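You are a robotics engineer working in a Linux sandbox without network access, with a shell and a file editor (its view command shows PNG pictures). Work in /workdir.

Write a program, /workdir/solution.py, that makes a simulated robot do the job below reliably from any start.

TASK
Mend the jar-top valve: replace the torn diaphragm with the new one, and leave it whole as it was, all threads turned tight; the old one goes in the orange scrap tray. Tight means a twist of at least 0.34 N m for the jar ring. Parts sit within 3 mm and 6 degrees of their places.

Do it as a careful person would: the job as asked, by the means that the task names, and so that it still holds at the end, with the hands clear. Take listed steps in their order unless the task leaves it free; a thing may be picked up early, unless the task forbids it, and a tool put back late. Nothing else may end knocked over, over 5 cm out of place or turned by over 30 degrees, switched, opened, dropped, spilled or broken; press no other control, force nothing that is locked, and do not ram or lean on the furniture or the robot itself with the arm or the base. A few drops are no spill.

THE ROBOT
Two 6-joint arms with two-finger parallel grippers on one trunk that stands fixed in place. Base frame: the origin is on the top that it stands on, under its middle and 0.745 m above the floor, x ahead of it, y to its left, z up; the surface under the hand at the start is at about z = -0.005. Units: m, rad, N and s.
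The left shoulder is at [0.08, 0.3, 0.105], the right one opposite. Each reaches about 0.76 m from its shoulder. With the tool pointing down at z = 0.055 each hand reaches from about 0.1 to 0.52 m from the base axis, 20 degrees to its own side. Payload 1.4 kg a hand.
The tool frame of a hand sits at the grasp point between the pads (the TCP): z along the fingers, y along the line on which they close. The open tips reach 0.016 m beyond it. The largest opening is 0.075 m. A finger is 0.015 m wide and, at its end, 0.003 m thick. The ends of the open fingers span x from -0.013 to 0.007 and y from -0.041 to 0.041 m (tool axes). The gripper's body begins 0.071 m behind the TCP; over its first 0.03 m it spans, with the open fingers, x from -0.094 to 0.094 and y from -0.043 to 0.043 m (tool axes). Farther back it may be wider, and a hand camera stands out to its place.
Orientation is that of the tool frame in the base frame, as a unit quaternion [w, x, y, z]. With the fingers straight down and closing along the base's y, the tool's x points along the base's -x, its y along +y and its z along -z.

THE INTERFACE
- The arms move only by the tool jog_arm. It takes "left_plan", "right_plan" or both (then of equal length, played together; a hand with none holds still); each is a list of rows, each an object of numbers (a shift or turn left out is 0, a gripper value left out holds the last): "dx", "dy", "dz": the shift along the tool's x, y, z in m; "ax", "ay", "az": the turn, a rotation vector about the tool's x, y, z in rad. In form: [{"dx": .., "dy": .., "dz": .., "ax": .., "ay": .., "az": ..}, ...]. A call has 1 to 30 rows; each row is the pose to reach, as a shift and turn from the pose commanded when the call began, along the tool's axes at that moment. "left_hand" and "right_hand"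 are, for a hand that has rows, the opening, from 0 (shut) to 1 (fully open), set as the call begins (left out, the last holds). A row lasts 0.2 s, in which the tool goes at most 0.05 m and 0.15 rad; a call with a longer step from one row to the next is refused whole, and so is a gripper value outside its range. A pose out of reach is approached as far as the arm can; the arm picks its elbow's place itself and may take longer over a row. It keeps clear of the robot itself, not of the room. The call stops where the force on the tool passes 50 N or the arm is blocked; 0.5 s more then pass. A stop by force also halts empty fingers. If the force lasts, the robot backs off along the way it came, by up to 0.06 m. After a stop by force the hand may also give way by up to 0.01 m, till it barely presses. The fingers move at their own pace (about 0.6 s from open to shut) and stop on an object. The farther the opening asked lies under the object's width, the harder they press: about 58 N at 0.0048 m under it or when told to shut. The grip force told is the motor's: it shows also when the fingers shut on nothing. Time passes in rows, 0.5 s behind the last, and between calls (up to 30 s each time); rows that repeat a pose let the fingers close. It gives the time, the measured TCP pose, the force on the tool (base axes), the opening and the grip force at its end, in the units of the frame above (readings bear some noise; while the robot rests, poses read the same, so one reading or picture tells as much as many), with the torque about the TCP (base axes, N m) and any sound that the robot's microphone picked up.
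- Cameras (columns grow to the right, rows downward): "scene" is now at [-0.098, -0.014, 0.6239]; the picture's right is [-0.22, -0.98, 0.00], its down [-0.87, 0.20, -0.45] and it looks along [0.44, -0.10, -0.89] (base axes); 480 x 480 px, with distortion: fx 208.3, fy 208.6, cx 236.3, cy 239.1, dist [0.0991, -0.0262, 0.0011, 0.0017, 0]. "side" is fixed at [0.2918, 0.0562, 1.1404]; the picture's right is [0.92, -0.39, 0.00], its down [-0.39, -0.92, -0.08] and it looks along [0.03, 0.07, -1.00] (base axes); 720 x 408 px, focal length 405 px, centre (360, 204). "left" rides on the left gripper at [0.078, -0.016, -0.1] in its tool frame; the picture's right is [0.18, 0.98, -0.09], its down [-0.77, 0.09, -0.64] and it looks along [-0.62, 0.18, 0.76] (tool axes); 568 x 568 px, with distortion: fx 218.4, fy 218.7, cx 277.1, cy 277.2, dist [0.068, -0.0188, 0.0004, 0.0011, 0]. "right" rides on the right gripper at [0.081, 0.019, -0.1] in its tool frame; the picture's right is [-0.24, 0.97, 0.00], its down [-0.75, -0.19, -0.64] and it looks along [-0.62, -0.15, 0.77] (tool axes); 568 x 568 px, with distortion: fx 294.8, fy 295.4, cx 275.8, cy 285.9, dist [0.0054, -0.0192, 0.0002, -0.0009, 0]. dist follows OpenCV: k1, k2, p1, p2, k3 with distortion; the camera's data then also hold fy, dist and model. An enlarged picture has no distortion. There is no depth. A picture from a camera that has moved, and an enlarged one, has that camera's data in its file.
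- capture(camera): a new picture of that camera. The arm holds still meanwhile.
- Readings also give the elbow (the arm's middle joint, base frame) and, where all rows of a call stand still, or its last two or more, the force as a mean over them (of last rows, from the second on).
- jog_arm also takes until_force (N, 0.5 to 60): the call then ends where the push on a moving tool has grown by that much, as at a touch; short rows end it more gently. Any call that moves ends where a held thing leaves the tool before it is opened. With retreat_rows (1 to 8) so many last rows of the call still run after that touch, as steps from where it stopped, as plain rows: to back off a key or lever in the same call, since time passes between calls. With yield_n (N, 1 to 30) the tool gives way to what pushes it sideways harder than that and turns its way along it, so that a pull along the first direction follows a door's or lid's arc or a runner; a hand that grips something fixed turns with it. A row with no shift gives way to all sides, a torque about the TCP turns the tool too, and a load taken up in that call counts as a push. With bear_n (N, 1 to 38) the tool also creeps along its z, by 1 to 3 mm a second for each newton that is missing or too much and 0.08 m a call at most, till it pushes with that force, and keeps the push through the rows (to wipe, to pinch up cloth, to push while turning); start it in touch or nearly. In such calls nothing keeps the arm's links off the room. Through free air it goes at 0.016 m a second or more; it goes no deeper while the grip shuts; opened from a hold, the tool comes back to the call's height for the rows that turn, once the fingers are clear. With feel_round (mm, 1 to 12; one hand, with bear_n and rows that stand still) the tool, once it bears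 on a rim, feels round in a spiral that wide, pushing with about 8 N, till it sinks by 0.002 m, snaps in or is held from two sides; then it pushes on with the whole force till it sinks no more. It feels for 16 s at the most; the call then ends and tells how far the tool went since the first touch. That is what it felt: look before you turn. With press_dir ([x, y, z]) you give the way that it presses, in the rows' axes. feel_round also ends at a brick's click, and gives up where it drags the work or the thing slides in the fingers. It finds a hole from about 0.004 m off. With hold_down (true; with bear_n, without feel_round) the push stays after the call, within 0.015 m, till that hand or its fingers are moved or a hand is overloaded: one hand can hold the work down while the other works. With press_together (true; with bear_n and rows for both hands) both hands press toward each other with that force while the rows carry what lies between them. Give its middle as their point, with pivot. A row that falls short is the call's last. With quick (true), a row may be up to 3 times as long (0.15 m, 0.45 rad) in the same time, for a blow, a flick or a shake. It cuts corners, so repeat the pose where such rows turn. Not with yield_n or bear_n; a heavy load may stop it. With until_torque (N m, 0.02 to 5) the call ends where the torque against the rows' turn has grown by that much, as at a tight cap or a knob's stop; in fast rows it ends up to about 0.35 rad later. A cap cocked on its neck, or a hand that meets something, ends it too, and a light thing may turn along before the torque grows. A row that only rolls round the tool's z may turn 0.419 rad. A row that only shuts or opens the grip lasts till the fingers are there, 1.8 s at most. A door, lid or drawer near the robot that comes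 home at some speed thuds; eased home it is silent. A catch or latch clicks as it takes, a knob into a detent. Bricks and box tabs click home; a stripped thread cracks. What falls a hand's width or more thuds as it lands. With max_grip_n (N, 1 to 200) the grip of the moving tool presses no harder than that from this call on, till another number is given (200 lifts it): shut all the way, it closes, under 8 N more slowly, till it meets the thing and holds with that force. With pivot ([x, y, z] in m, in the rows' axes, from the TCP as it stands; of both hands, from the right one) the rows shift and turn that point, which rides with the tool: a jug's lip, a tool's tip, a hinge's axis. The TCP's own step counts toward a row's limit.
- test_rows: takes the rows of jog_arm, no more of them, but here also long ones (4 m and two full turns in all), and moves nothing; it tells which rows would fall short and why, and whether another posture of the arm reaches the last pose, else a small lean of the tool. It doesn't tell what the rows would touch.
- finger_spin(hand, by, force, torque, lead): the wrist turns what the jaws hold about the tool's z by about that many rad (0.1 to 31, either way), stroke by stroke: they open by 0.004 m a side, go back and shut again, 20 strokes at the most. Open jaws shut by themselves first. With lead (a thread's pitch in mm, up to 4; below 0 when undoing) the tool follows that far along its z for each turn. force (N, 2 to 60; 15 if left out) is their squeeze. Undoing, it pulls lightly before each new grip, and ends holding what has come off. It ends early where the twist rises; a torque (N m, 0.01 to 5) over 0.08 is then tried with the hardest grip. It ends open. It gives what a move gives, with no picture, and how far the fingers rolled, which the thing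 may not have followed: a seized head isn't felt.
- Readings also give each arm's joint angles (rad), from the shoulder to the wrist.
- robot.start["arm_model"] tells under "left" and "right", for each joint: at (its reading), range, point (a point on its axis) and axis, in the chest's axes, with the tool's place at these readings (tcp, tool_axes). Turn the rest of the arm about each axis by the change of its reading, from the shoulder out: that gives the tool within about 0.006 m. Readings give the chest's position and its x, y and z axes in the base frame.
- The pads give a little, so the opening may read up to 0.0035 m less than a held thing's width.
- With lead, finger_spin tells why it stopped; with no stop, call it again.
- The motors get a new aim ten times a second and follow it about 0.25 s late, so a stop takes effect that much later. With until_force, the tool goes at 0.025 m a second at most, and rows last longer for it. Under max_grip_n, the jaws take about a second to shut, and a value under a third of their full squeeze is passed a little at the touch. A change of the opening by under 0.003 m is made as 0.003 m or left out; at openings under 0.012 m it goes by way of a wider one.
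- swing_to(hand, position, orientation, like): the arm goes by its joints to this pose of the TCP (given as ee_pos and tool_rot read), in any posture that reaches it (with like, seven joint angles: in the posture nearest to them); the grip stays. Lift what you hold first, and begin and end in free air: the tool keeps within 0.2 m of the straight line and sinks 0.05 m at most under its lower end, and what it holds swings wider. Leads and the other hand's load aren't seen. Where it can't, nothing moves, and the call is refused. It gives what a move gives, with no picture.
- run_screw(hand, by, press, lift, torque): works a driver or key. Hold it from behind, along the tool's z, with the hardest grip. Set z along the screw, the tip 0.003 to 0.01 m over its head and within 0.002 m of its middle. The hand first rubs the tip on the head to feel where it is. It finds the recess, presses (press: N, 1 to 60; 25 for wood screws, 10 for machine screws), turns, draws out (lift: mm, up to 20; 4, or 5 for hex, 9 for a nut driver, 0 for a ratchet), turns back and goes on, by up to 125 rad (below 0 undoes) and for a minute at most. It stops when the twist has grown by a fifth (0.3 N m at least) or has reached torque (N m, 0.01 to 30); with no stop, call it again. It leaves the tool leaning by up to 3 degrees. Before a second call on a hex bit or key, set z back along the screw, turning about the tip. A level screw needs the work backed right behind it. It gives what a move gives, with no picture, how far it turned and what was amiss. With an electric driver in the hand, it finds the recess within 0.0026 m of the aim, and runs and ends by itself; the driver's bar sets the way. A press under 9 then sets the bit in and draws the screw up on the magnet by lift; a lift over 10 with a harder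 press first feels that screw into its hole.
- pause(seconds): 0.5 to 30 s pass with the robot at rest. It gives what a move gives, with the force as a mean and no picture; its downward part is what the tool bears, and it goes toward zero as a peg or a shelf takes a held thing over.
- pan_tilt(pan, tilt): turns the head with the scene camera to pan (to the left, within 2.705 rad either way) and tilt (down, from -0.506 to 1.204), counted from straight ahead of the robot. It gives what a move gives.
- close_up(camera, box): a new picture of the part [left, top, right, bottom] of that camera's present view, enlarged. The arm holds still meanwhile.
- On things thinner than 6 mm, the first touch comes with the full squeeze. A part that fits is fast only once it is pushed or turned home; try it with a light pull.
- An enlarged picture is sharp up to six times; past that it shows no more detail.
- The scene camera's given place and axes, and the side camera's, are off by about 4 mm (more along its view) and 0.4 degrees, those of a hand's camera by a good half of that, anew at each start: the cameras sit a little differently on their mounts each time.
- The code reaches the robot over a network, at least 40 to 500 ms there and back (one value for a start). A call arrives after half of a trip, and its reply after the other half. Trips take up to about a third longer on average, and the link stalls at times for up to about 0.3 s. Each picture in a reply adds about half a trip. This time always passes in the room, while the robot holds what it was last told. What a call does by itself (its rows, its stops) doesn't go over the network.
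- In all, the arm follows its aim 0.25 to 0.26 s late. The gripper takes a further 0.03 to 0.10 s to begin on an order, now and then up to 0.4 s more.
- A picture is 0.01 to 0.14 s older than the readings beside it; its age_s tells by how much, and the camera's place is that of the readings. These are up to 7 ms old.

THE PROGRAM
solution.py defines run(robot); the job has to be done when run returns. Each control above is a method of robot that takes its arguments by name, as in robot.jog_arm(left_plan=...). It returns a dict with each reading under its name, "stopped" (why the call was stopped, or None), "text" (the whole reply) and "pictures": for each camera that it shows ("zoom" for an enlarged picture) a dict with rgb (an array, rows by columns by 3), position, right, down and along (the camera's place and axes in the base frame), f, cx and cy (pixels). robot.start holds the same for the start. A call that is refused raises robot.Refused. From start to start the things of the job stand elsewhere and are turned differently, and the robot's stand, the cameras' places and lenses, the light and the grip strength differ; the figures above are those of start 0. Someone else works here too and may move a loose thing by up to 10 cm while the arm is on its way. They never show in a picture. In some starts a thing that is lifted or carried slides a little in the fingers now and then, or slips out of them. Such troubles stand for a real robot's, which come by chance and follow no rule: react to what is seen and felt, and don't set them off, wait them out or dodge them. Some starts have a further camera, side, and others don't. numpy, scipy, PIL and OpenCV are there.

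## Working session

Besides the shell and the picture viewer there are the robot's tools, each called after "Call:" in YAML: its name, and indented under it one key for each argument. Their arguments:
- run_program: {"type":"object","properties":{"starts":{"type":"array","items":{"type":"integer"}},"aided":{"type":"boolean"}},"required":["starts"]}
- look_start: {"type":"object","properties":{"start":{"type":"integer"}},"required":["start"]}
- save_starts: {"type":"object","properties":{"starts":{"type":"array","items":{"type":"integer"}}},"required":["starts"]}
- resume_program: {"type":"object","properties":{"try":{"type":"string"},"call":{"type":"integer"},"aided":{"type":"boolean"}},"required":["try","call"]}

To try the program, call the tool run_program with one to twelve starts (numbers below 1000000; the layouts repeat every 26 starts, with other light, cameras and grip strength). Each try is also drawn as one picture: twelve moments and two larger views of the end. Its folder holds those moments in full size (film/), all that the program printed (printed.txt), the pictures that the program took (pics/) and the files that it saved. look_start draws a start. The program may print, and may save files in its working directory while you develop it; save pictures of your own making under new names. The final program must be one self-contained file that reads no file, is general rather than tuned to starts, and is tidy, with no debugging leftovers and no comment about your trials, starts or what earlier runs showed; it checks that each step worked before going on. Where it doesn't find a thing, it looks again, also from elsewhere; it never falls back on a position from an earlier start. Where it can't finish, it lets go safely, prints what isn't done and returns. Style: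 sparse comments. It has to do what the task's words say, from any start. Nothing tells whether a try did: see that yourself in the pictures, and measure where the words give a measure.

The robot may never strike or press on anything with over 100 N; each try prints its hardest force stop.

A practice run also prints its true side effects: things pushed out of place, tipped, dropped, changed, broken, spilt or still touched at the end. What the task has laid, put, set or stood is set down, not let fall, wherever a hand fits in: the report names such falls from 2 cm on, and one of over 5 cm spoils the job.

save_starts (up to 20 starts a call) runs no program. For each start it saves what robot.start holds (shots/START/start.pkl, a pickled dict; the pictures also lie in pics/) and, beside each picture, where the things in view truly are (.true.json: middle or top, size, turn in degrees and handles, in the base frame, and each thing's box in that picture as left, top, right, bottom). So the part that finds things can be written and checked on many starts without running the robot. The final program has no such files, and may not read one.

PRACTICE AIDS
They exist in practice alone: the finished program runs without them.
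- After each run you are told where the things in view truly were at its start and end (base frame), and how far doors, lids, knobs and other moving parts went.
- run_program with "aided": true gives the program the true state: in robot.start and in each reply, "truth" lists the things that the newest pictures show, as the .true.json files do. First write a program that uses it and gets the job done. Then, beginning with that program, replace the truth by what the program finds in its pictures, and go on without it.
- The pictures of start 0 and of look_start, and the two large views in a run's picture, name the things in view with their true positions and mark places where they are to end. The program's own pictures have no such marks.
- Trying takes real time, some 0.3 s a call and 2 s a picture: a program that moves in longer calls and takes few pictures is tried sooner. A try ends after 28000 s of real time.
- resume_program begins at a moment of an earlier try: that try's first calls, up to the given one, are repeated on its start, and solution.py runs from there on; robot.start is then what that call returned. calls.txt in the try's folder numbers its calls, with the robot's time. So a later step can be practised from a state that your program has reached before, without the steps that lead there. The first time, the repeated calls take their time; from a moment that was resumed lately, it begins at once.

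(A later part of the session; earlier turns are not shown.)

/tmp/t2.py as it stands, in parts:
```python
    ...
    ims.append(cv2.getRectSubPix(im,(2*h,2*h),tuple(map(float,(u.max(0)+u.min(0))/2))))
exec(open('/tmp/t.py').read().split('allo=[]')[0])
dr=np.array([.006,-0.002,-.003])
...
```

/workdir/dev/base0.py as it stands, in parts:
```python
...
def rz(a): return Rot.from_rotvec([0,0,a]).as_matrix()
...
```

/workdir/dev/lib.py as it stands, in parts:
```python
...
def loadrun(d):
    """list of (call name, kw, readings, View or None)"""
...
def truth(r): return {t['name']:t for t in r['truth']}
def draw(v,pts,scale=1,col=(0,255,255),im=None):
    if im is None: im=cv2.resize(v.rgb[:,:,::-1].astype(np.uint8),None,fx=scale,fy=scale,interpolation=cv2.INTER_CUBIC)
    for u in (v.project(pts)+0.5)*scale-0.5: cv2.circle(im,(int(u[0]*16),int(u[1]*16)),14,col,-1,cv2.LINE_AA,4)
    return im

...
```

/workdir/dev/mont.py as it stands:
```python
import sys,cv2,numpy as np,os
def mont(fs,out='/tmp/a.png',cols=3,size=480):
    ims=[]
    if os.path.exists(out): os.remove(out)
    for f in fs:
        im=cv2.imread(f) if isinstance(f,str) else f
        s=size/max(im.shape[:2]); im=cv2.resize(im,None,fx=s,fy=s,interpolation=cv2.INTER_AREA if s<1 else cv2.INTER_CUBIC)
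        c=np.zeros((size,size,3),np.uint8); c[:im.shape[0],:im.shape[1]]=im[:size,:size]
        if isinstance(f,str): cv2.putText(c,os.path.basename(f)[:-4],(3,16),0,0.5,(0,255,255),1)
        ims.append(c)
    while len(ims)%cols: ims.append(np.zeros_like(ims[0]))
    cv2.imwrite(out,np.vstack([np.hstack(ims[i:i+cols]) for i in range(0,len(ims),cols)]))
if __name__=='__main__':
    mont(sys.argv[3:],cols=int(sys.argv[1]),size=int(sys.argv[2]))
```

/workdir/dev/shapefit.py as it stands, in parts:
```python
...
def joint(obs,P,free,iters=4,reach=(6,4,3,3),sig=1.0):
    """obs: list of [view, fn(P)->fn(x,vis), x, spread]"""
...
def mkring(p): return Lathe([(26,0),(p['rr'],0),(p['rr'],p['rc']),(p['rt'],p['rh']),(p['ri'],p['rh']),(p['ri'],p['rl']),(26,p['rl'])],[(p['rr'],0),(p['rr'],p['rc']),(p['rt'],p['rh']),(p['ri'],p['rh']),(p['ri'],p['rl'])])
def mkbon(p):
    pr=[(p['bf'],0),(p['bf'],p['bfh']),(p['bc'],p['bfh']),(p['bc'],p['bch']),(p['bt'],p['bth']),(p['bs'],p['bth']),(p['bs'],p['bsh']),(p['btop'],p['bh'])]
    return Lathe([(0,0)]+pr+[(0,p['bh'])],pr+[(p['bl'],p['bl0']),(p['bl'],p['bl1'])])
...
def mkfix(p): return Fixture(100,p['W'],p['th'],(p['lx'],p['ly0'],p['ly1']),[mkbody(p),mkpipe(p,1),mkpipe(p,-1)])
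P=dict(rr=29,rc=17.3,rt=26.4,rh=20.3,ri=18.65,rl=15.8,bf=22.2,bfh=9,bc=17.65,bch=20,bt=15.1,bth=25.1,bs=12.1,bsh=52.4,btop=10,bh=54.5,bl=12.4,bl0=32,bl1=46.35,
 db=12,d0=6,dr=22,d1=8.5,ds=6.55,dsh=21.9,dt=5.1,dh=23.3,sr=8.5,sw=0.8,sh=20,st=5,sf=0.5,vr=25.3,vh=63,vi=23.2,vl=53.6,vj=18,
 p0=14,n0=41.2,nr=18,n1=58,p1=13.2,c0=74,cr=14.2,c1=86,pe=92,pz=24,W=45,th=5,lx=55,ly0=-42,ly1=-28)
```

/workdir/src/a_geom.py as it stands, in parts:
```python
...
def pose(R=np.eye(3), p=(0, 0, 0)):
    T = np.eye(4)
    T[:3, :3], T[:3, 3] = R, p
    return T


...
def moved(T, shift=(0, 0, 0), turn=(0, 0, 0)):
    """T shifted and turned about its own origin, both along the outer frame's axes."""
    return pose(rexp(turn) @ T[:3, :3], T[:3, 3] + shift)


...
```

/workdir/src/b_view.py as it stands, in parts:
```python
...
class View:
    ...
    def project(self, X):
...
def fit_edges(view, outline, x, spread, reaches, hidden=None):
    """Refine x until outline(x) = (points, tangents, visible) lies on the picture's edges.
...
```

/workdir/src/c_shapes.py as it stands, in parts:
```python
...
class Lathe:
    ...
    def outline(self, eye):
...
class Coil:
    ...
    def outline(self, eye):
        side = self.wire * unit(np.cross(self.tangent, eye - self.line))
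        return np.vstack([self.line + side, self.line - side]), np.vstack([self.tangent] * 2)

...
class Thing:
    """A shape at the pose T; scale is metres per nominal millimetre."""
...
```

View /tmp/a.png

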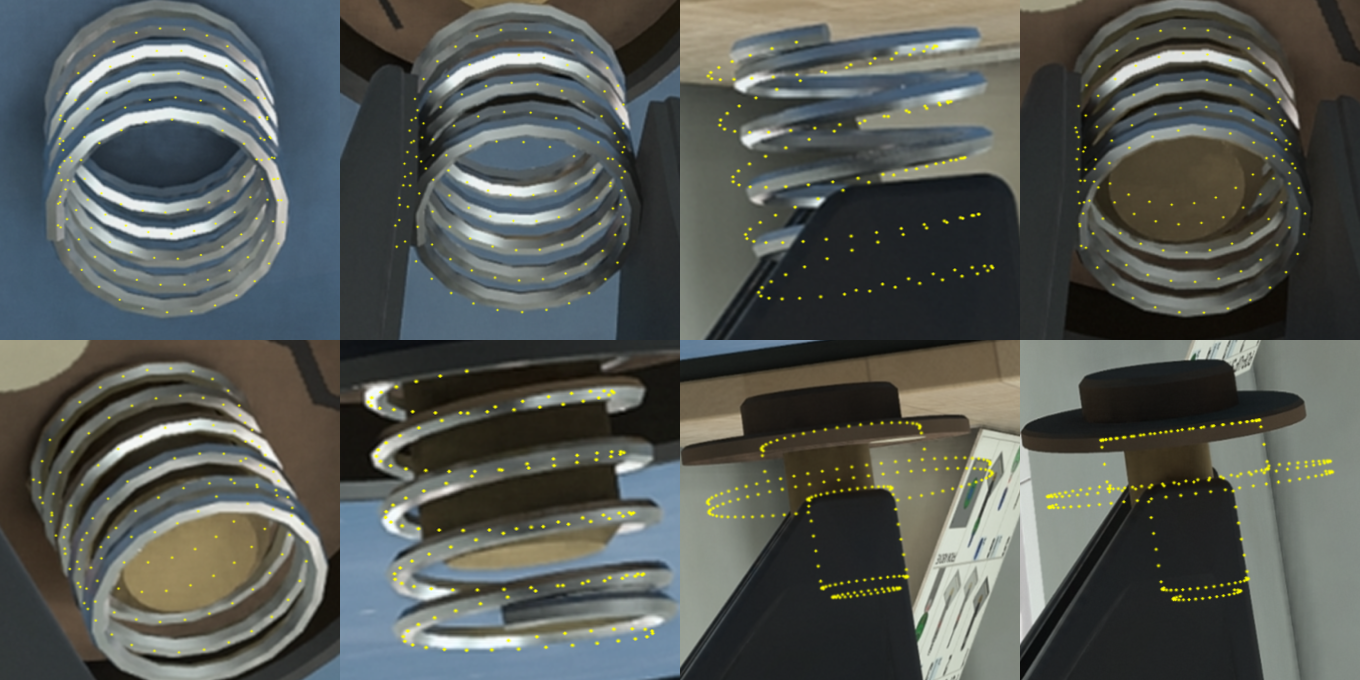

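```bash
cd /workdir; python3 - <<'E'
s=open('/tmp/t2.py').read()
s=s[:s.index('exec(open')].replace("x[6],5,","x[6],6,").replace("(.3,.9)","(.5,1.0)")+"mont(ims,cols=6,size=260)"
exec(s)
E
cp /tmp/a.png /tmp/b.png
sed -i 's/db=12,d0=6,dr=22,d1=8.5,ds=6.55,dsh=21.9,dt=5.1,dh=23.3/db=12.2,d0=6,dr=22,d1=8.3,ds=6.55,dsh=21.6,dt=5.13,dh=23.1/' dev/shapefit.py
cat > /tmp/t3.py <<'E'
import sys; sys.path.insert(0,'dev')
from shapefit import *
P.update(zb=56.3)
obs=[]
def mkall(p): return (mkfix(p),mkbon(p),mkring(p),p['zb'])
for d in sorted(glob.glob('runs/009_*'))[:12:2]:
    L,st=loadrun(d); t=truth(st); b=t['valve bonnet']; z0=t['leaflet']['foot_top_z'][0]
    s=(b['foot_top_z'][1]-z0)/110.7
    T0=pose(rz(np.radians(b['yaw'])),b['centre'][:2]+[z0])
    vs=[l[3] for l in L if l[0]=='capture' and l[1]['camera']=='left'][1:]
    sc=[l[3] for l in L if l[0]=='close_up'][1]
    for v in [sc,vs[3],vs[4],vs[5]]:
        def bind(sh,v=v,T0=T0,s=s):
            def f(x,vis):
                T=moved(T0,x[:3],x[3:])
                return Thing(sh[0],T,s).outline(v.eye,[Thing(sh[1],T@pose(p=UP*56*s),s),Thing(sh[2],T@pose(p=UP*51*s),s)] if vis else None)
            return f
        sp=[.02]*3+([.01,.01,.03] if v is sc else [.1]*3)
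        f=bind(mkall(P))
        def g(x,vis):
            X,t,seen=f(x,vis)
            if vis: seen[270:]=False
            return X,t,seen
        x,q=fit_edges(v,g,np.zeros(6),sp,[40,20,10,5,3])
        obs.append([v,mkall,bind,x,sp])
P=joint(obs,P,'W th lx ly0 ly1 vr p0 p1 c0 c1 cr pe pz'.split(),iters=6,reach=(10,8,6,4,3,3),sig=3)
ims=[]
for v,mk,bind,x,sp in obs[:6]:
    X,t,seen=bind(mk(P))(x,True); im=draw(v,X[seen],2); uv=v.project(X)*2; c=(uv.max(0)+uv.min(0))/2; h=int(np.ptp(uv,axis=0).max()*0.53)
    ims.append(cv2.getRectSubPix(im,(2*h,2*h),tuple(map(float,c))))
mont(ims,cols=3,size=520)
E
python3 /tmp/t3.py
```

```text
[-0.27  0.39  1.11  0.04  0.05 -0.03 19.01  0.81] -0.6158616542816162
[-0.85  0.39 -2.84  0.07 -0.07  0.06 19.    0.99] -0.42361971735954285
[-1.57 -0.58 -1.03 -0.03 -0.06  0.03 19.01  0.87] -0.30179905891418457
[-0.79 -0.23  6.47 -0.03  0.01 -0.02 20.93  1.  ] -0.42735227942466736
[-0.48  0.14 -1.64 -0.   -0.04  0.1  20.8   0.52] -0.7095167636871338
[-1.28 -1.42 11.67 -0.07  0.05 -0.   20.71  0.72] -0.6426026225090027
W=44.83(0.05) th=0.15(0.15) lx=48.86(0.16) ly0=-41.92(0.09) ly1=-29.68(0.08) vr=25.51(0.27) p0=12.85(0.09) p1=12.84(0.06) c0=70.30(0.08) c1=82.18(0.08) cr=14.46(0.07) pe=90.19(0.08) pz=20.66(0.17) q [0.73 0.69 0.66 0.65 0.71 0.65 0.66 0.7  0.68 0.69 0.69 0.73 0.7  0.65]
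```

View /tmp/b.png

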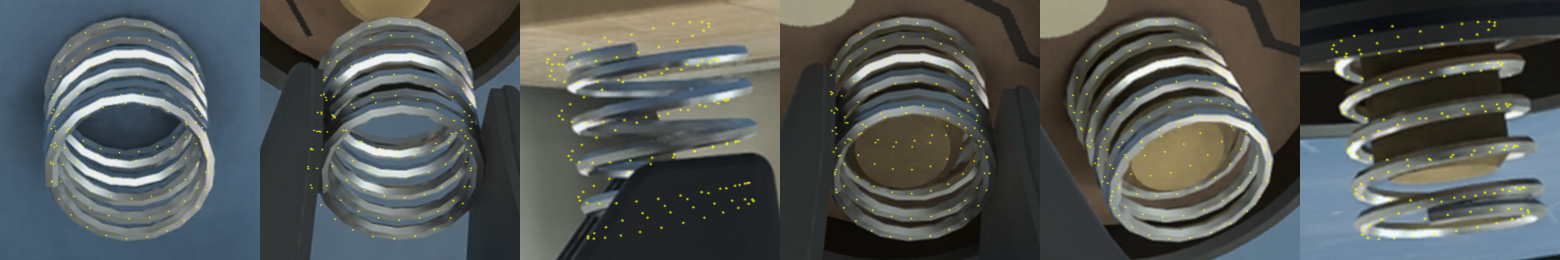

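View /tmp/a.png

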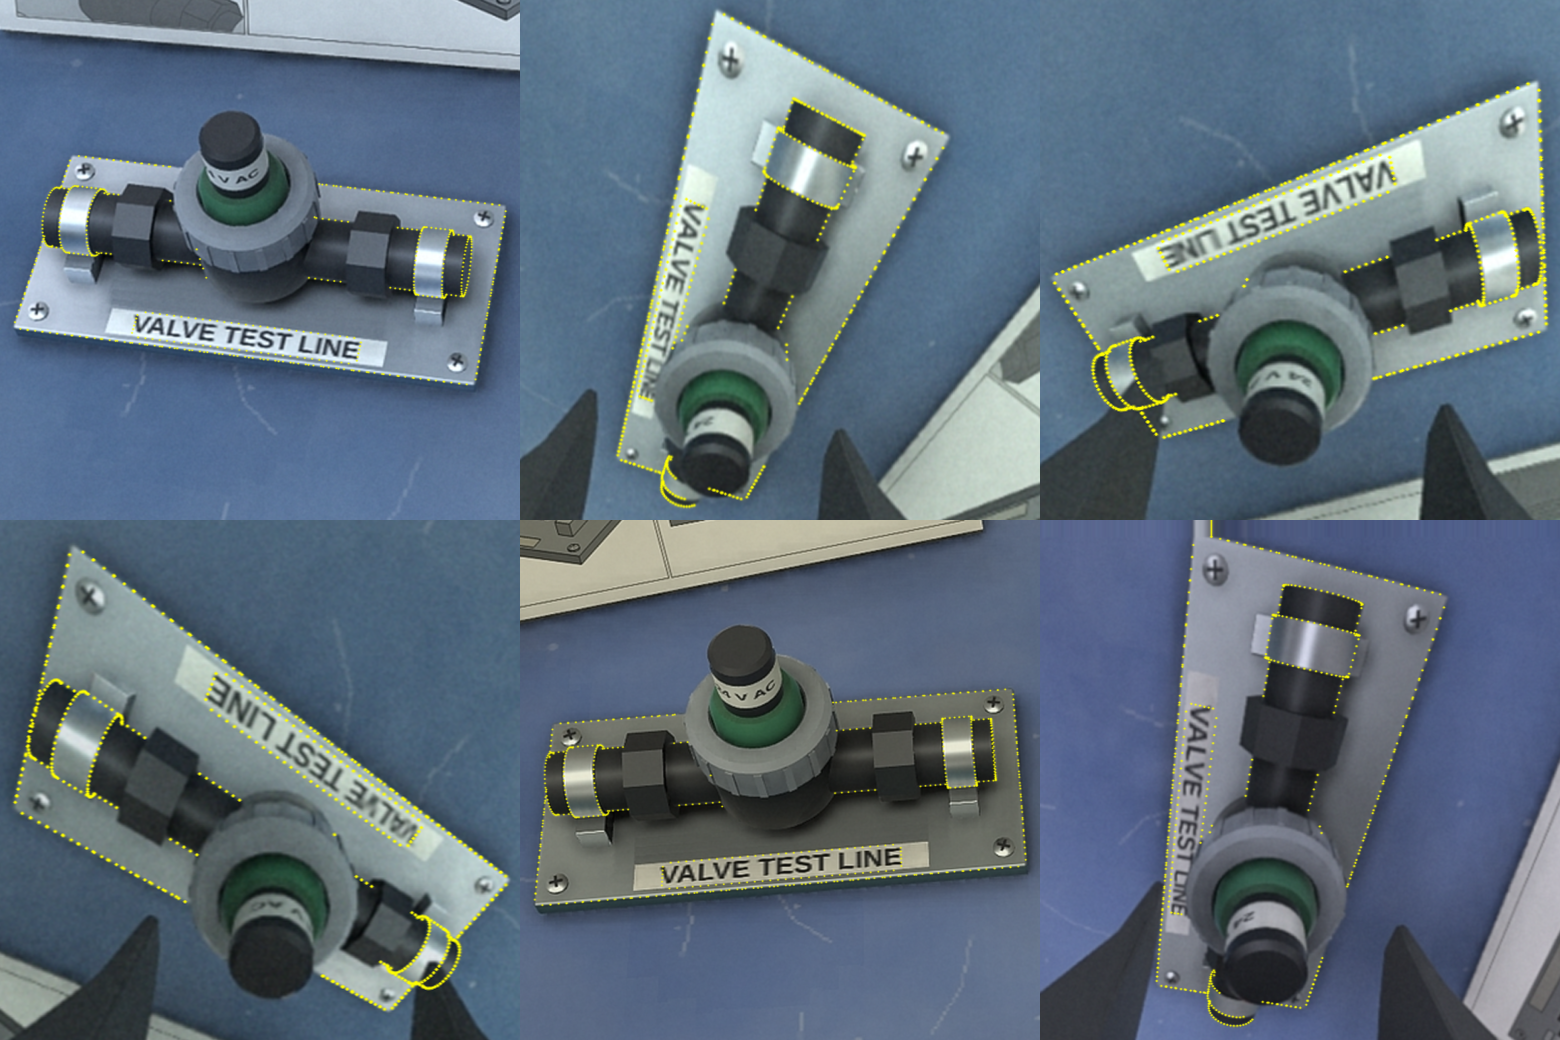

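```bash
cd /workdir; ls; ls dev src runs; cat src/a_geom.py src/b_view.py src/c_shapes.py
```

```text
dev
pics
runs
shots
solution.py
src
start0
dev:
base0.py
cam0.py
e1.py
e2.py
e3.py
e4.py
e5.py
e6.py
lib.py
mont.py
shapefit.py

runs:
003_start0
004_start0
005_start0
006_start0
007_start0
008_start0
009_start1
009_start11
009_start14
009_start18
009_start2
009_start20
009_start25
009_start30
009_start31
009_start4
009_start7
009_start8
010_start0

src:
a_geom.py
b_view.py
c_shapes.py
"""Replace the diaphragm of a jar-top valve.

The valve is taken apart (ring, bonnet, spring, torn diaphragm) and built up again round the
new diaphragm. The arms' readings are too coarse for that, so each grasp and each insertion is
steered by fitting the known outlines of the parts and of the valve's plate to hand pictures.
"""
import cv2
import numpy as np
from scipy import ndimage
from scipy.optimize import least_squares
from scipy.spatial.transform import Rotation

MM = 0.001
UP = np.array([0.0, 0.0, 1.0])
DOWN = np.diag([-1.0, 1.0, -1.0])


class Trouble(Exception):
    """A step did not work."""


# ---------------------------------------------------------------- poses

def rexp(v):
    return cv2.Rodrigues(np.asarray(v, float))[0]


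def rlog(R):
    return Rotation.from_matrix(R).as_rotvec()


def rz(angle):
    return rexp([0.0, 0.0, angle])


def unit(v):
    return v / np.maximum(np.linalg.norm(v, axis=-1, keepdims=True), 1e-12)


def norm(v):
    return np.linalg.norm(v, axis=-1)


def wrap(angle):
    return (angle + np.pi) % (2 * np.pi) - np.pi


def pose(R=np.eye(3), p=(0, 0, 0)):
    T = np.eye(4)
    T[:3, :3], T[:3, 3] = R, p
    return T


def inv(T):
    return pose(T[:3, :3].T, -T[:3, :3].T @ T[:3, 3])


def apply(T, X):
    return np.asarray(X) @ T[:3, :3].T + T[:3, 3]


def moved(T, shift=(0, 0, 0), turn=(0, 0, 0)):
    """T shifted and turned about its own origin, both along the outer frame's axes."""
    return pose(rexp(turn) @ T[:3, :3], T[:3, 3] + shift)


def gap(A, B):
    """The shift and the turn that take A to B."""
    return B[:3, 3] - A[:3, 3], rlog(B[:3, :3] @ A[:3, :3].T)


def swing(a, b):
    """The least turn that takes the direction a to b."""
    axis = np.cross(a, b)
    return unit(axis) * np.arctan2(norm(axis), a @ b)


def lean(T):
    return np.arccos(np.clip(T[2, 2], -1, 1))


def heading(tool):
    """The yaw of a tool that points down."""
    return np.arctan2(-tool[0, 1], tool[1, 1])


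# ---------------------------------------------------------------- pictures

class View:
    """A picture with its lens and the pose T of its camera."""

    def __init__(self, picture):
        self.rgb = np.asarray(picture["rgb"], np.float32)
        self.height, self.width = self.rgb.shape[:2]
        u, _, vt = np.linalg.svd(np.array([picture[k] for k in ("right", "down", "along")]).T)
        self.T = pose(u @ vt, picture["position"])
        self.f = np.array([picture["f"], picture.get("fy", picture["f"])], float)
        self.c = np.array([picture["cx"], picture["cy"]], float) - 0.5
        self.dist = np.array(picture.get("dist", np.zeros(5)), float)

    @property
    def eye(self):
        return self.T[:3, 3]

    def depth(self, X):
        return (np.asarray(X) - self.eye) @ self.T[:3, 2]

    def project(self, X):
        C = (np.asarray(X) - self.eye) @ self.T[:3, :3]
        x, y = np.moveaxis(C[..., :2] / np.maximum(C[..., 2:], 0.005), -1, 0)
        k1, k2, p1, p2, k3 = self.dist
        r2 = np.minimum(x * x + y * y, 3.0)
        k = 1 + r2 * (k1 + r2 * (k2 + r2 * k3))
        xy = np.stack([x * k + 2 * p1 * x * y + p2 * (r2 + 2 * x * x),
                       y * k + 2 * p2 * x * y + p1 * (r2 + 2 * y * y)], -1)
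        return np.clip(xy * self.f + self.c, -1e4, 1e4)

    def rays(self, uv):
        xy = ((np.asarray(uv, float) - self.c) / self.f).reshape(-1, 1, 2)
        xy = cv2.undistortPoints(xy, np.eye(3), self.dist)[:, 0]
        rays = unit(np.c_[xy, np.ones(len(xy))]) @ self.T[:3, :3].T
        return rays.reshape(np.shape(uv)[:-1] + (3,))

    def at_height(self, uv, z):
        rays = self.rays(uv)
        return self.eye + rays * ((z - self.eye[2]) / np.minimum(rays[..., 2:], -0.02))

    def inside(self, uv, margin=2):
        return ((uv >= margin) & (uv <= np.array([self.width, self.height]) - 1 - margin)).all(-1)

    def fill(self, hulls, grow=0):
        """The mask of the convex hulls of these sets of points."""
        mask = np.zeros((self.height, self.width), np.uint8)
        for X in hulls:
            X = X[self.depth(X) > 0.01]
            if len(X) > 2:
                cv2.fillConvexPoly(mask, cv2.convexHull(np.round(self.project(X)).astype(np.int32)), 1)
        return cv2.dilate(mask, disc(grow)) > 0


def disc(radius):
    return cv2.getStructuringElement(cv2.MORPH_ELLIPSE, (2 * int(radius) + 1,) * 2)


def sample(image, uv):
    flat = np.asarray(uv, np.float32).reshape(-1, 2)
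    grid = np.resize(flat, (len(flat) // 1024 + 1, 1024, 2))
    out = cv2.remap(np.asarray(image, np.float32), grid, None, cv2.INTER_LINEAR, borderMode=cv2.BORDER_REPLICATE)
    return out.reshape((-1,) + image.shape[2:])[:len(flat)].reshape(np.shape(uv)[:-1] + image.shape[2:])


def edge_strength(view, uv, normal, reach, blur):
    """How strongly the picture shows an edge across each normal, for offsets within +-reach."""
    image = cv2.GaussianBlur(view.rgb, (0, 0), blur)
    steps = np.arange(-reach - 1, reach + 2)
    along = normal[:, ::-1] * [1, -1]
    spots = (uv[:, None, None] + steps[:, None, None] * normal[:, None, None]
             + np.array([-2.0, 0.0, 2.0])[:, None] * along[:, None, None])
    colour = sample(image, spots)
    across = norm((colour[:, 2:] - colour[:, :-2]).mean(2))
    askew = norm(colour[:, 1:-1, 2] - colour[:, 1:-1, 0]) / 2
    return across, (across - 1.5 * askew) / np.sqrt(colour[:, 1:-1].mean((2, 3)) + 20)


def edge_peaks(view, uv, normal, reach, count=5):
    """Offsets and weights of the strongest edges on each normal."""
    across, strength = edge_strength(view, uv, normal, reach + 1, 0.9)
    a, b, c = across[:, :-2], across[:, 1:-1], across[:, 2:]
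    strength = np.where((b >= a) & (b > c), np.maximum(strength[:, 1:-1] - 0.15, 0), 0)
    offset = np.arange(-reach, reach + 1) + np.clip((a - c) / (2 * np.minimum(a - 2 * b + c, -1e-6)), -1, 1)
    best = np.argsort(-strength, 1)[:, :count]
    strength = np.take_along_axis(strength, best, 1)
    return np.take_along_axis(offset, best, 1), strength / (strength + 0.4)


def on_screen(view, X, tangent):
    uv = view.project(X)
    return uv, unit(view.project(X + 1e-4 * tangent) - uv)[:, ::-1] * [1, -1]


def fit_edges(view, outline, x, spread, reaches, hidden=None):
    """Refine x until outline(x) = (points, tangents, visible) lies on the picture's edges.

    x keeps near zero by about spread. Gives x and the share of the outline that was found.
    """
    x, spread = np.array(x, float), np.asarray(spread, float)
    found = 0.0
    for reach in reaches:
        X, tangent, seen = outline(x, True)
        uv, normal = on_screen(view, X, tangent)
        seen = seen & view.inside(uv, 4)
        if hidden is not None:
            seen &= sample(hidden, uv) < 0.5
        if seen.sum() < 20:
            return x, 0.0
        uv, normal = uv[seen], normal[seen]
        offset, weight = edge_peaks(view, uv, normal, reach)
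        J = np.stack([((view.project(outline(x + d, False)[0][seen]) - uv) * normal).sum(1) * 100
                      for d in np.diag(spread) / 100], 1)
        step = np.zeros(len(x))
        for width in np.geomspace(reach / 2, max(reach / 6, 0.7), 8):
            miss = offset - (J @ step)[:, None]
            w = weight * np.exp(-0.5 * (miss / width) ** 2)
            share = w.max(1)
            aim = (w ** 3 * offset).sum(1) / ((w ** 3).sum(1) + 1e-30)
            A = J.T * (share * 0.15 / width ** 2)
            step = np.linalg.solve(A @ J + np.eye(len(x)), A @ aim - x / spread)
        x += step * spread
        found = share.sum() / (len(share) + 10)
    return x, found


# ---------------------------------------------------------------- shapes (mm, at nominal size)

class Lathe:
    """A turned solid: its closed profile and its visible rims, both as (radius, height)."""

    def __init__(self, profile, rims, frame=np.eye(4)):
        self.profile, self.rims, self.frame = np.array(profile, float), rims, frame
        self.radius, self.top = self.profile.max(0)
        self.low = self.profile[:, 1].min() - 2
        solid = np.zeros((int(4 * (self.top - self.low)) + 8, int(4 * self.radius) + 8), np.uint8)
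        cv2.fillPoly(solid, [np.round(4 * (self.profile - [0, self.low])).astype(np.int32)], 1)
        self.solid = cv2.erode(solid, disc(2)) > 0

    def outline(self, eye):
        eye = apply(inv(self.frame), eye)
        points, tangents = [], []
        for r, z in self.rims:
            X = circle(r, z, int(20 + 2 * round(r)))
            points.append(X)
            tangents.append(np.cross(UP, X) / r)
        for (r0, z0), (r1, z1) in zip(self.profile, self.profile[1:]):
            if z1 - z0 > 4 and r0 == r1 > 0:
                z = np.linspace(z0 + 1, z1 - 1, int(np.clip(round(z1 - z0) // 2, 3, 8)))
                for side in (-1, 1):
                    a = np.arctan2(eye[1], eye[0]) + side * np.arccos(min(1, r0 / (norm(eye[:2]) + 1e-9)))
                    points.append([r0 * np.cos(a), r0 * np.sin(a), 0] + z[:, None] * UP)
                    tangents.append(np.tile(UP, (len(z), 1)))
        return apply(self.frame, np.vstack(points)), np.vstack(tangents) @ self.frame[:3, :3].T

    def holds(self, X):
        X = apply(inv(self.frame), X)
        row = np.clip(np.round(4 * (X[..., 2] - self.low)), 0, self.solid.shape[0] - 1)
        column = np.minimum(np.round(4 * np.hypot(X[..., 0], X[..., 1])), self.solid.shape[1] - 1)
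        return self.solid[row.astype(int), column.astype(int)]

    def hulls(self):
        return [apply(self.frame, np.vstack([circle(r0, z0), circle(r1, z1)]))
                for (r0, z0), (r1, z1) in zip(self.profile, self.profile[1:]) if z1 > z0]


class Coil:
    """A right-handed coil spring whose ends run flat for part of a turn."""

    def __init__(self, mean_radius, wire, top, turns, flat):
        self.wire, self.top, self.radius = wire, top, mean_radius + wire
        t = np.linspace(0, turns, 140)
        z = np.interp(t, [flat, turns - flat], [wire, top - wire])
        self.line = np.c_[mean_radius * np.cos(2 * np.pi * t), mean_radius * np.sin(2 * np.pi * t), z]
        self.tangent = unit(np.gradient(self.line, axis=0))

    def outline(self, eye):
        side = self.wire * unit(np.cross(self.tangent, eye - self.line))
        return np.vstack([self.line + side, self.line - side]), np.vstack([self.tangent] * 2)

    def holds(self, X):
        return np.zeros(X.shape[:-1], bool)

    def hulls(self):
        return [np.vstack([circle(self.radius, 0), circle(self.radius, self.top)])]


class Fixture:
    """The valve's body and pipes on their plate; the origin is on the bench, under the valve's axis."""

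    def __init__(self, half_length, half_width, thickness, label, solids):
        self.size, self.solids = np.array([half_length, half_width, thickness]), solids
        self.corners = self.size * [[-1, -1, 1], [1, -1, 1], [1, 1, 1], [-1, 1, 1]]
        x, y0, y1 = label
        label = np.array([[-x, y0, thickness], [x, y0, thickness], [x, y1, thickness], [-x, y1, thickness]])
        edges = [(a, b) for loop in (self.corners, self.corners * [1, 1, 0], label)
                 for a, b in zip(loop, np.roll(loop, -1, 0))]
        lines = [np.linspace(a, b, 2 + (60, 30, 60, 30, 30, 15, 30, 15, 30, 6, 30, 6)[i])[1:-1] for i, (a, b) in enumerate(edges)]
        self.lines = np.vstack(lines), np.vstack([unit(np.gradient(X, axis=0)) for X in lines])

    def outline(self, eye):
        return [np.vstack(rows) for rows in zip(self.lines, *(s.outline(eye) for s in self.solids))]

    def holds(self, X):
        return np.any([(np.abs(X) < self.size - 0.1).all(-1)] + [s.holds(X) for s in self.solids], 0)

    def hulls(self):
        return [np.vstack([self.corners, self.corners * [1, 1, 0]])] + [h for s in self.solids for h in s.hulls()]


def circle(r, z, count=24):
    a = np.linspace(0, 2 * np.pi, count, endpoint=False)
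    return np.c_[r * np.cos(a), r * np.sin(a), np.full(count, z)]


class Thing:
    """A shape at the pose T; scale is metres per nominal millimetre."""

    def __init__(self, shape, T, scale):
        self.shape, self.T, self.scale = shape, T, scale

    def at(self, T):
        return Thing(self.shape, T, self.scale)

    def world(self, X):
        return apply(self.T, np.asarray(X) * self.scale)

    def local(self, X):
        return apply(inv(self.T), X) / self.scale

    def point(self, height):
        return self.world(height * UP)

    def hulls(self):
        return [self.world(X) for X in self.shape.hulls()]

    def hides(self, X, eye):
        X, eye = self.local(X), self.local(eye)
        way = np.r_[0.7:8:0.7, 8:130:2.0]
        return self.shape.holds(X[:, None] + unit(eye - X)[:, None] * way[:, None]).any(1)

    def outline(self, eye, others=None):
        """Points and tangents of the edges; with others (things in the way), also which are visible."""
        X, tangent = self.shape.outline(self.local(eye))
        X = self.world(X)
        seen = None if others is None else ~np.any([t.hides(X, eye) for t in (self, *others)], 0)
        return X, tangent @ self.T[:3, :3].T, seen
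```

```bash
cd /workdir; cat dev/base0.py dev/lib.py dev/shapefit.py; cat /tmp/t3.py
```

```text
import numpy as np, cv2, pickle, time
from scipy.spatial.transform import Rotation as Rot
DOWN = np.diag([-1.0, 1.0, -1.0])
def rz(a): return Rot.from_rotvec([0,0,a]).as_matrix()
def rexp(v): return Rot.from_rotvec(v).as_matrix()
def rlog(R): return Rot.from_matrix(R).as_rotvec()
LOG=[]
class Bot:
    def __init__(s, robot):
        s.robot=robot; s.now=dict(robot.start)
    def call(s, name, **kw):
        r=getattr(s.robot,name)(**kw)
        s.now.update({k:v for k,v in r.items() if k!='pictures'})
        LOG.append((name,kw,dict(s.now),{c:{k:v for k,v in p.items() if k!='rgb'} for c,p in r['pictures'].items()},{a.side:(a.pc.copy(),a.Rc.copy()) for a in s.arms}))
        return r
    arms=[]
class Arm:
    def __init__(s,bot,side):
        s.bot,s.side=bot,side
        s.pc,s.Rc=s.pose(); 
        if np.linalg.norm(rlog(s.Rc.T@DOWN))<0.06: s.Rc=DOWN.copy()
        bot.arms.append(s)
    def get(s,k): return s.bot.now[s.side+'_'+k]
    def pose(s):
        w,x,y,z=s.get('tool_rot')
        return np.array(s.get('ee_pos')),Rot.from_quat([x,y,z,w]).as_matrix()
    def go(s,p=None,R=None,hand=None,step=0.025,turn=0.14,hold=0,**kw):
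        p=s.pc if p is None else np.array(p,float); R=s.Rc if R is None else R
        d=s.Rc.T@(p-s.pc); w=rlog(s.Rc.T@R)
        n=int(min(30-hold,max(1,np.ceil(np.linalg.norm(d)/step),np.ceil(np.linalg.norm(w)/turn))))
        rows=[dict(zip(('dx','dy','dz','ax','ay','az'),map(float,np.r_[d,w]*min(1,i/n)))) for i in range(1,n+1+hold)]
        kw[s.side+'_plan']=rows
        if hand is not None: kw[s.side+'_hand']=hand
        s.pc,s.Rc=p.copy(),R.copy()
        return s.bot.call('jog_arm',**kw)
    def show(s,tag=''):
        p,R=s.pose()
        print(tag,'t',s.bot.now['time_s'],'p',np.round(p*1e3,1),'err',np.round((p-s.pc)*1e3,1),'rerr',np.round(np.degrees(rlog(R@s.Rc.T)),1),'F',s.get('force'),'M',s.get('moment'),'w',s.get('grip_width'),s.get('grasp_force'),s.bot.now['stopped'] or '')
def run(robot):
    try: main(robot)
    finally: pickle.dump((LOG,{k:v for k,v in robot.start.items() if k!='pictures'}),open('log.pkl','wb'))
def truth(b,name):
    for t in b.now['truth']:
        if t['name']==name: return t
def zoom(b,cam,X,half):
    p=b.call('capture',camera=cam)['pictures'][cam] if cam not in b.views else b.views[cam]
    if cam!='left': b.views[cam]=p
    R=np.array([p['right'],p['down'],p['along']]); Xc=R@(np.array(X)-p['position'])
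    K=np.array([[p['f'],0,p['cx']],[0,p.get('fy',p['f']),p['cy']],[0,0,1]])
    u,v=cv2.projectPoints(Xc[None],np.zeros(3),np.zeros(3),K,np.array(p.get('dist',[0]*5),float))[0].ravel()
    h=half*p['f']/Xc[2]
    return b.call('close_up',camera=cam,box=[int(u-h),int(v-h),int(u+h),int(v+h)])
Bot.views={}
def tshow(b):
    for t in b.now['truth']:
        if 'tray' not in t['name'] and 'leaf' not in t['name'] and 'new' not in t['name']: print('     ',t['name'],t['centre'],t['size'],t['yaw'],t['tilt'],t['foot_top_z'])
import builtins
_out=open('out.txt','w')
def print(*a): builtins.print(*a,file=_out,flush=True)
import glob,json,pickle,re,os,sys,time
exec(''.join(open(f).read() for f in sorted(glob.glob('/workdir/src/*.py'))))
from mont import mont
np.set_printoptions(precision=2,suppress=True,linewidth=170)
def loadpic(f):
    d=json.load(open(f[:-4]+'.json')); d['rgb']=cv2.imread(f)[:,:,::-1].copy(); return d
def loadrun(d):
    """list of (call name, kw, readings, View or None)"""
    L,st=pickle.load(open(d+'/log.pkl','rb'))
    fs=[f for f in sorted(glob.glob(d+'/pics/*.png'),key=lambda f:int(os.path.basename(f).split('_')[0])) if not os.path.basename(f).startswith('000')]
    n=sum(1 for l in L if l[0] in('capture','close_up')); fs=fs[len(fs)-n:]
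    out=[]
    for l in L:
        v=None
        if l[0] in('capture','close_up'):
            f=fs.pop(0); v=View(loadpic(f)); v.file=f
        out.append((l[0],l[1],l[2],v))
    return out,st
def toolpose(r,side):
    w,x,y,z=r[side+'_tool_rot']; return pose(Rotation.from_quat([x,y,z,w]).as_matrix(),r[side+'_ee_pos'])
def truth(r): return {t['name']:t for t in r['truth']}
def draw(v,pts,scale=1,col=(0,255,255),im=None):
    if im is None: im=cv2.resize(v.rgb[:,:,::-1].astype(np.uint8),None,fx=scale,fy=scale,interpolation=cv2.INTER_CUBIC)
    for u in (v.project(pts)+0.5)*scale-0.5: cv2.circle(im,(int(u[0]*16),int(u[1]*16)),14,col,-1,cv2.LINE_AA,4)
    return im

if os.path.exists('/tmp/a.png'): os.remove('/tmp/a.png')
from lib import *
def shift_search(v,X,t,seen,reach,hidden=None,step=2):
    uv,n=on_screen(v,X[seen],t[seen])
    im=cv2.GaussianBlur(v.rgb,(0,0),step*0.7); gx=cv2.Sobel(im,-1,1,0)/8; gy=cv2.Sobel(im,-1,0,1)/8; b=np.sqrt(im.mean(2,keepdims=True)+20); gx/=b; gy/=b
    g=np.arange(-reach,reach+1,step); S=np.stack(np.meshgrid(g,g),-1).reshape(-1,2)
    k=max(1,len(uv)//150); uv=uv[::k]; n=n[::k]
    P=uv[None]+S[:,None]; a=sample(gx,P); c=sample(gy,P)
    e=np.maximum(norm(a*n[:,0,None]+c*n[:,1,None])-1.5*norm(a*n[:,1,None]-c*n[:,0,None]),0)
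    sc=(e/(e+0.2)).mean(1)
    return S[sc.argmax()],sc.max()
def joint(obs,P,free,iters=4,reach=(6,4,3,3),sig=1.0):
    """obs: list of [view, fn(P)->fn(x,vis), x, spread]"""
    P=dict(P); P0=dict(P)
    for it in range(iters):
        H=np.eye(len(free))/sig**2; g=np.array([(P0[k]-P[k])/sig**2 for k in free]); qs=[]
        cache={}
        for o in obs:
            v,mk,bind,x,spread=o[:5]; hid=o[5] if len(o)>5 else None
            if mk not in cache: cache[mk]=[mk(P)]+[mk({**P,k:P[k]+1e-4}) for k in free]
            shs=cache[mk]; f=bind(shs[0]); spread=np.array(spread)
            x,q=fit_edges(v,f,x,spread,[reach[it]],hid); o[3]=x; qs.append(q)
            X,t,seen=f(x,True); uv,n=on_screen(v,X,t); seen=seen&v.inside(uv,4)
            if hid is not None: seen&=sample(hid,uv)<.5
            uv=uv[seen]; n=n[seen]
            off,w=edge_peaks(v,uv,n,reach[it]); w=w*np.exp(-.5*(off/(reach[it]/2.2))**2)
            aim=(w**3*off).sum(1)/((w**3).sum(1)+1e-30); sh=w.max(1)*0.15
            Jx=np.stack([((v.project(f(x+d,False)[0][seen])-uv)*n).sum(1)*100 for d in np.diag(spread)/100],1)
            Jp=np.stack([((v.project(bind(s)(x,False)[0][seen])-uv)*n).sum(1)*1e4 for s in shs[1:]],1)
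            A=np.linalg.inv((Jx.T*sh)@Jx+np.eye(len(x))); B=(Jp.T*sh)@Jx
            H+=(Jp.T*sh)@Jp-B@A@B.T; g+=(Jp.T*sh)@aim-B@A@((Jx.T*sh)@aim-x/spread)
        d=np.linalg.solve(H,g)
        for k,dd in zip(free,d): P[k]+=dd
    sd=np.sqrt(np.diag(np.linalg.inv(H)))
    print(' '.join(f'{k}={P[k]:.2f}({s:.2f})' for k,s in zip(free,sd)),'q',np.round(qs,2)[:14])
    return P
def mkring(p): return Lathe([(26,0),(p['rr'],0),(p['rr'],p['rc']),(p['rt'],p['rh']),(p['ri'],p['rh']),(p['ri'],p['rl']),(26,p['rl'])],[(p['rr'],0),(p['rr'],p['rc']),(p['rt'],p['rh']),(p['ri'],p['rh']),(p['ri'],p['rl'])])
def mkbon(p):
    pr=[(p['bf'],0),(p['bf'],p['bfh']),(p['bc'],p['bfh']),(p['bc'],p['bch']),(p['bt'],p['bth']),(p['bs'],p['bth']),(p['bs'],p['bsh']),(p['btop'],p['bh'])]
    return Lathe([(0,0)]+pr+[(0,p['bh'])],pr+[(p['bl'],p['bl0']),(p['bl'],p['bl1'])])
def mkdia(p):
    pr=[(p['db'],0),(p['db'],p['d0']),(p['dr'],p['d0']),(p['dr'],p['d1']),(p['ds'],p['d1']),(p['ds'],p['dsh']),(p['dt'],p['dh'])]
    return Lathe([(0,0)]+pr+[(0,p['dh'])],pr)
def mkspr(p): return Coil(p['sr'],p['sw'],p['sh'],p['st'],p['sf'])
def mkbody(p): return Lathe([(0,5),(p['vr'],5),(p['vr'],p['vh']),(p['vi'],p['vh']),(p['vi'],p['vl']),(p['vj'],p['vl']),(p['vj'],45),(0,45)],[(p['vr'],p['vh']),(p['vi'],p['vh']),(p['vi'],p['vl']),(p['vj'],p['vl'])])
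def mkpipe(p,sg):
    pr=[(0,20),(p['p0'],20),(p['p0'],p['n0']),(p['nr'],p['n0']),(p['nr']+.01,p['n1']),(p['p1'],p['n1']),(p['p1'],p['c0']),(p['cr'],p['c0']),(p['cr'],p['c1']),(p['p1'],p['c1']),(p['p1'],p['pe']),(0,p['pe'])]
    return Lathe(pr,[(p['cr'],p['c0']),(p['cr'],p['c1']),(p['p1'],p['pe'])],pose(rexp([0,sg*np.pi/2,0]),[0,0,p['pz']]))
def mkfix(p): return Fixture(100,p['W'],p['th'],(p['lx'],p['ly0'],p['ly1']),[mkbody(p),mkpipe(p,1),mkpipe(p,-1)])
P=dict(rr=29,rc=17.3,rt=26.4,rh=20.3,ri=18.65,rl=15.8,bf=22.2,bfh=9,bc=17.65,bch=20,bt=15.1,bth=25.1,bs=12.1,bsh=52.4,btop=10,bh=54.5,bl=12.4,bl0=32,bl1=46.35,
 db=12.2,d0=6,dr=22,d1=8.3,ds=6.55,dsh=21.6,dt=5.13,dh=23.1,sr=8.5,sw=0.8,sh=20,st=5,sf=0.5,vr=25.3,vh=63,vi=23.2,vl=53.6,vj=18,
 p0=14,n0=41.2,nr=18,n1=58,p1=13.2,c0=74,cr=14.2,c1=86,pe=92,pz=24,W=45,th=5,lx=55,ly0=-42,ly1=-28)
import sys; sys.path.insert(0,'dev')
from shapefit import *
P.update(zb=56.3)
obs=[]
def mkall(p): return (mkfix(p),mkbon(p),mkring(p),p['zb'])
for d in sorted(glob.glob('runs/009_*'))[:12:2]:
    L,st=loadrun(d); t=truth(st); b=t['valve bonnet']; z0=t['leaflet']['foot_top_z'][0]
    s=(b['foot_top_z'][1]-z0)/110.7
    T0=pose(rz(np.radians(b['yaw'])),b['centre'][:2]+[z0])
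    vs=[l[3] for l in L if l[0]=='capture' and l[1]['camera']=='left'][1:]
    sc=[l[3] for l in L if l[0]=='close_up'][1]
    for v in [sc,vs[3],vs[4],vs[5]]:
        def bind(sh,v=v,T0=T0,s=s):
            def f(x,vis):
                T=moved(T0,x[:3],x[3:])
                return Thing(sh[0],T,s).outline(v.eye,[Thing(sh[1],T@pose(p=UP*56*s),s),Thing(sh[2],T@pose(p=UP*51*s),s)] if vis else None)
            return f
        sp=[.02]*3+([.01,.01,.03] if v is sc else [.1]*3)
        f=bind(mkall(P))
        def g(x,vis):
            X,t,seen=f(x,vis)
            if vis: seen[270:]=False
            return X,t,seen
        x,q=fit_edges(v,g,np.zeros(6),sp,[40,20,10,5,3])
        obs.append([v,mkall,bind,x,sp])
P=joint(obs,P,'W th lx ly0 ly1 vr p0 p1 c0 c1 cr pe pz'.split(),iters=6,reach=(10,8,6,4,3,3),sig=3)
ims=[]
for v,mk,bind,x,sp in obs[:6]:
    X,t,seen=bind(mk(P))(x,True); im=draw(v,X[seen],2); uv=v.project(X)*2; c=(uv.max(0)+uv.min(0))/2; h=int(np.ptp(uv,axis=0).max()*0.53)
    ims.append(cv2.getRectSubPix(im,(2*h,2*h),tuple(map(float,c))))
mont(ims,cols=3,size=520)
```

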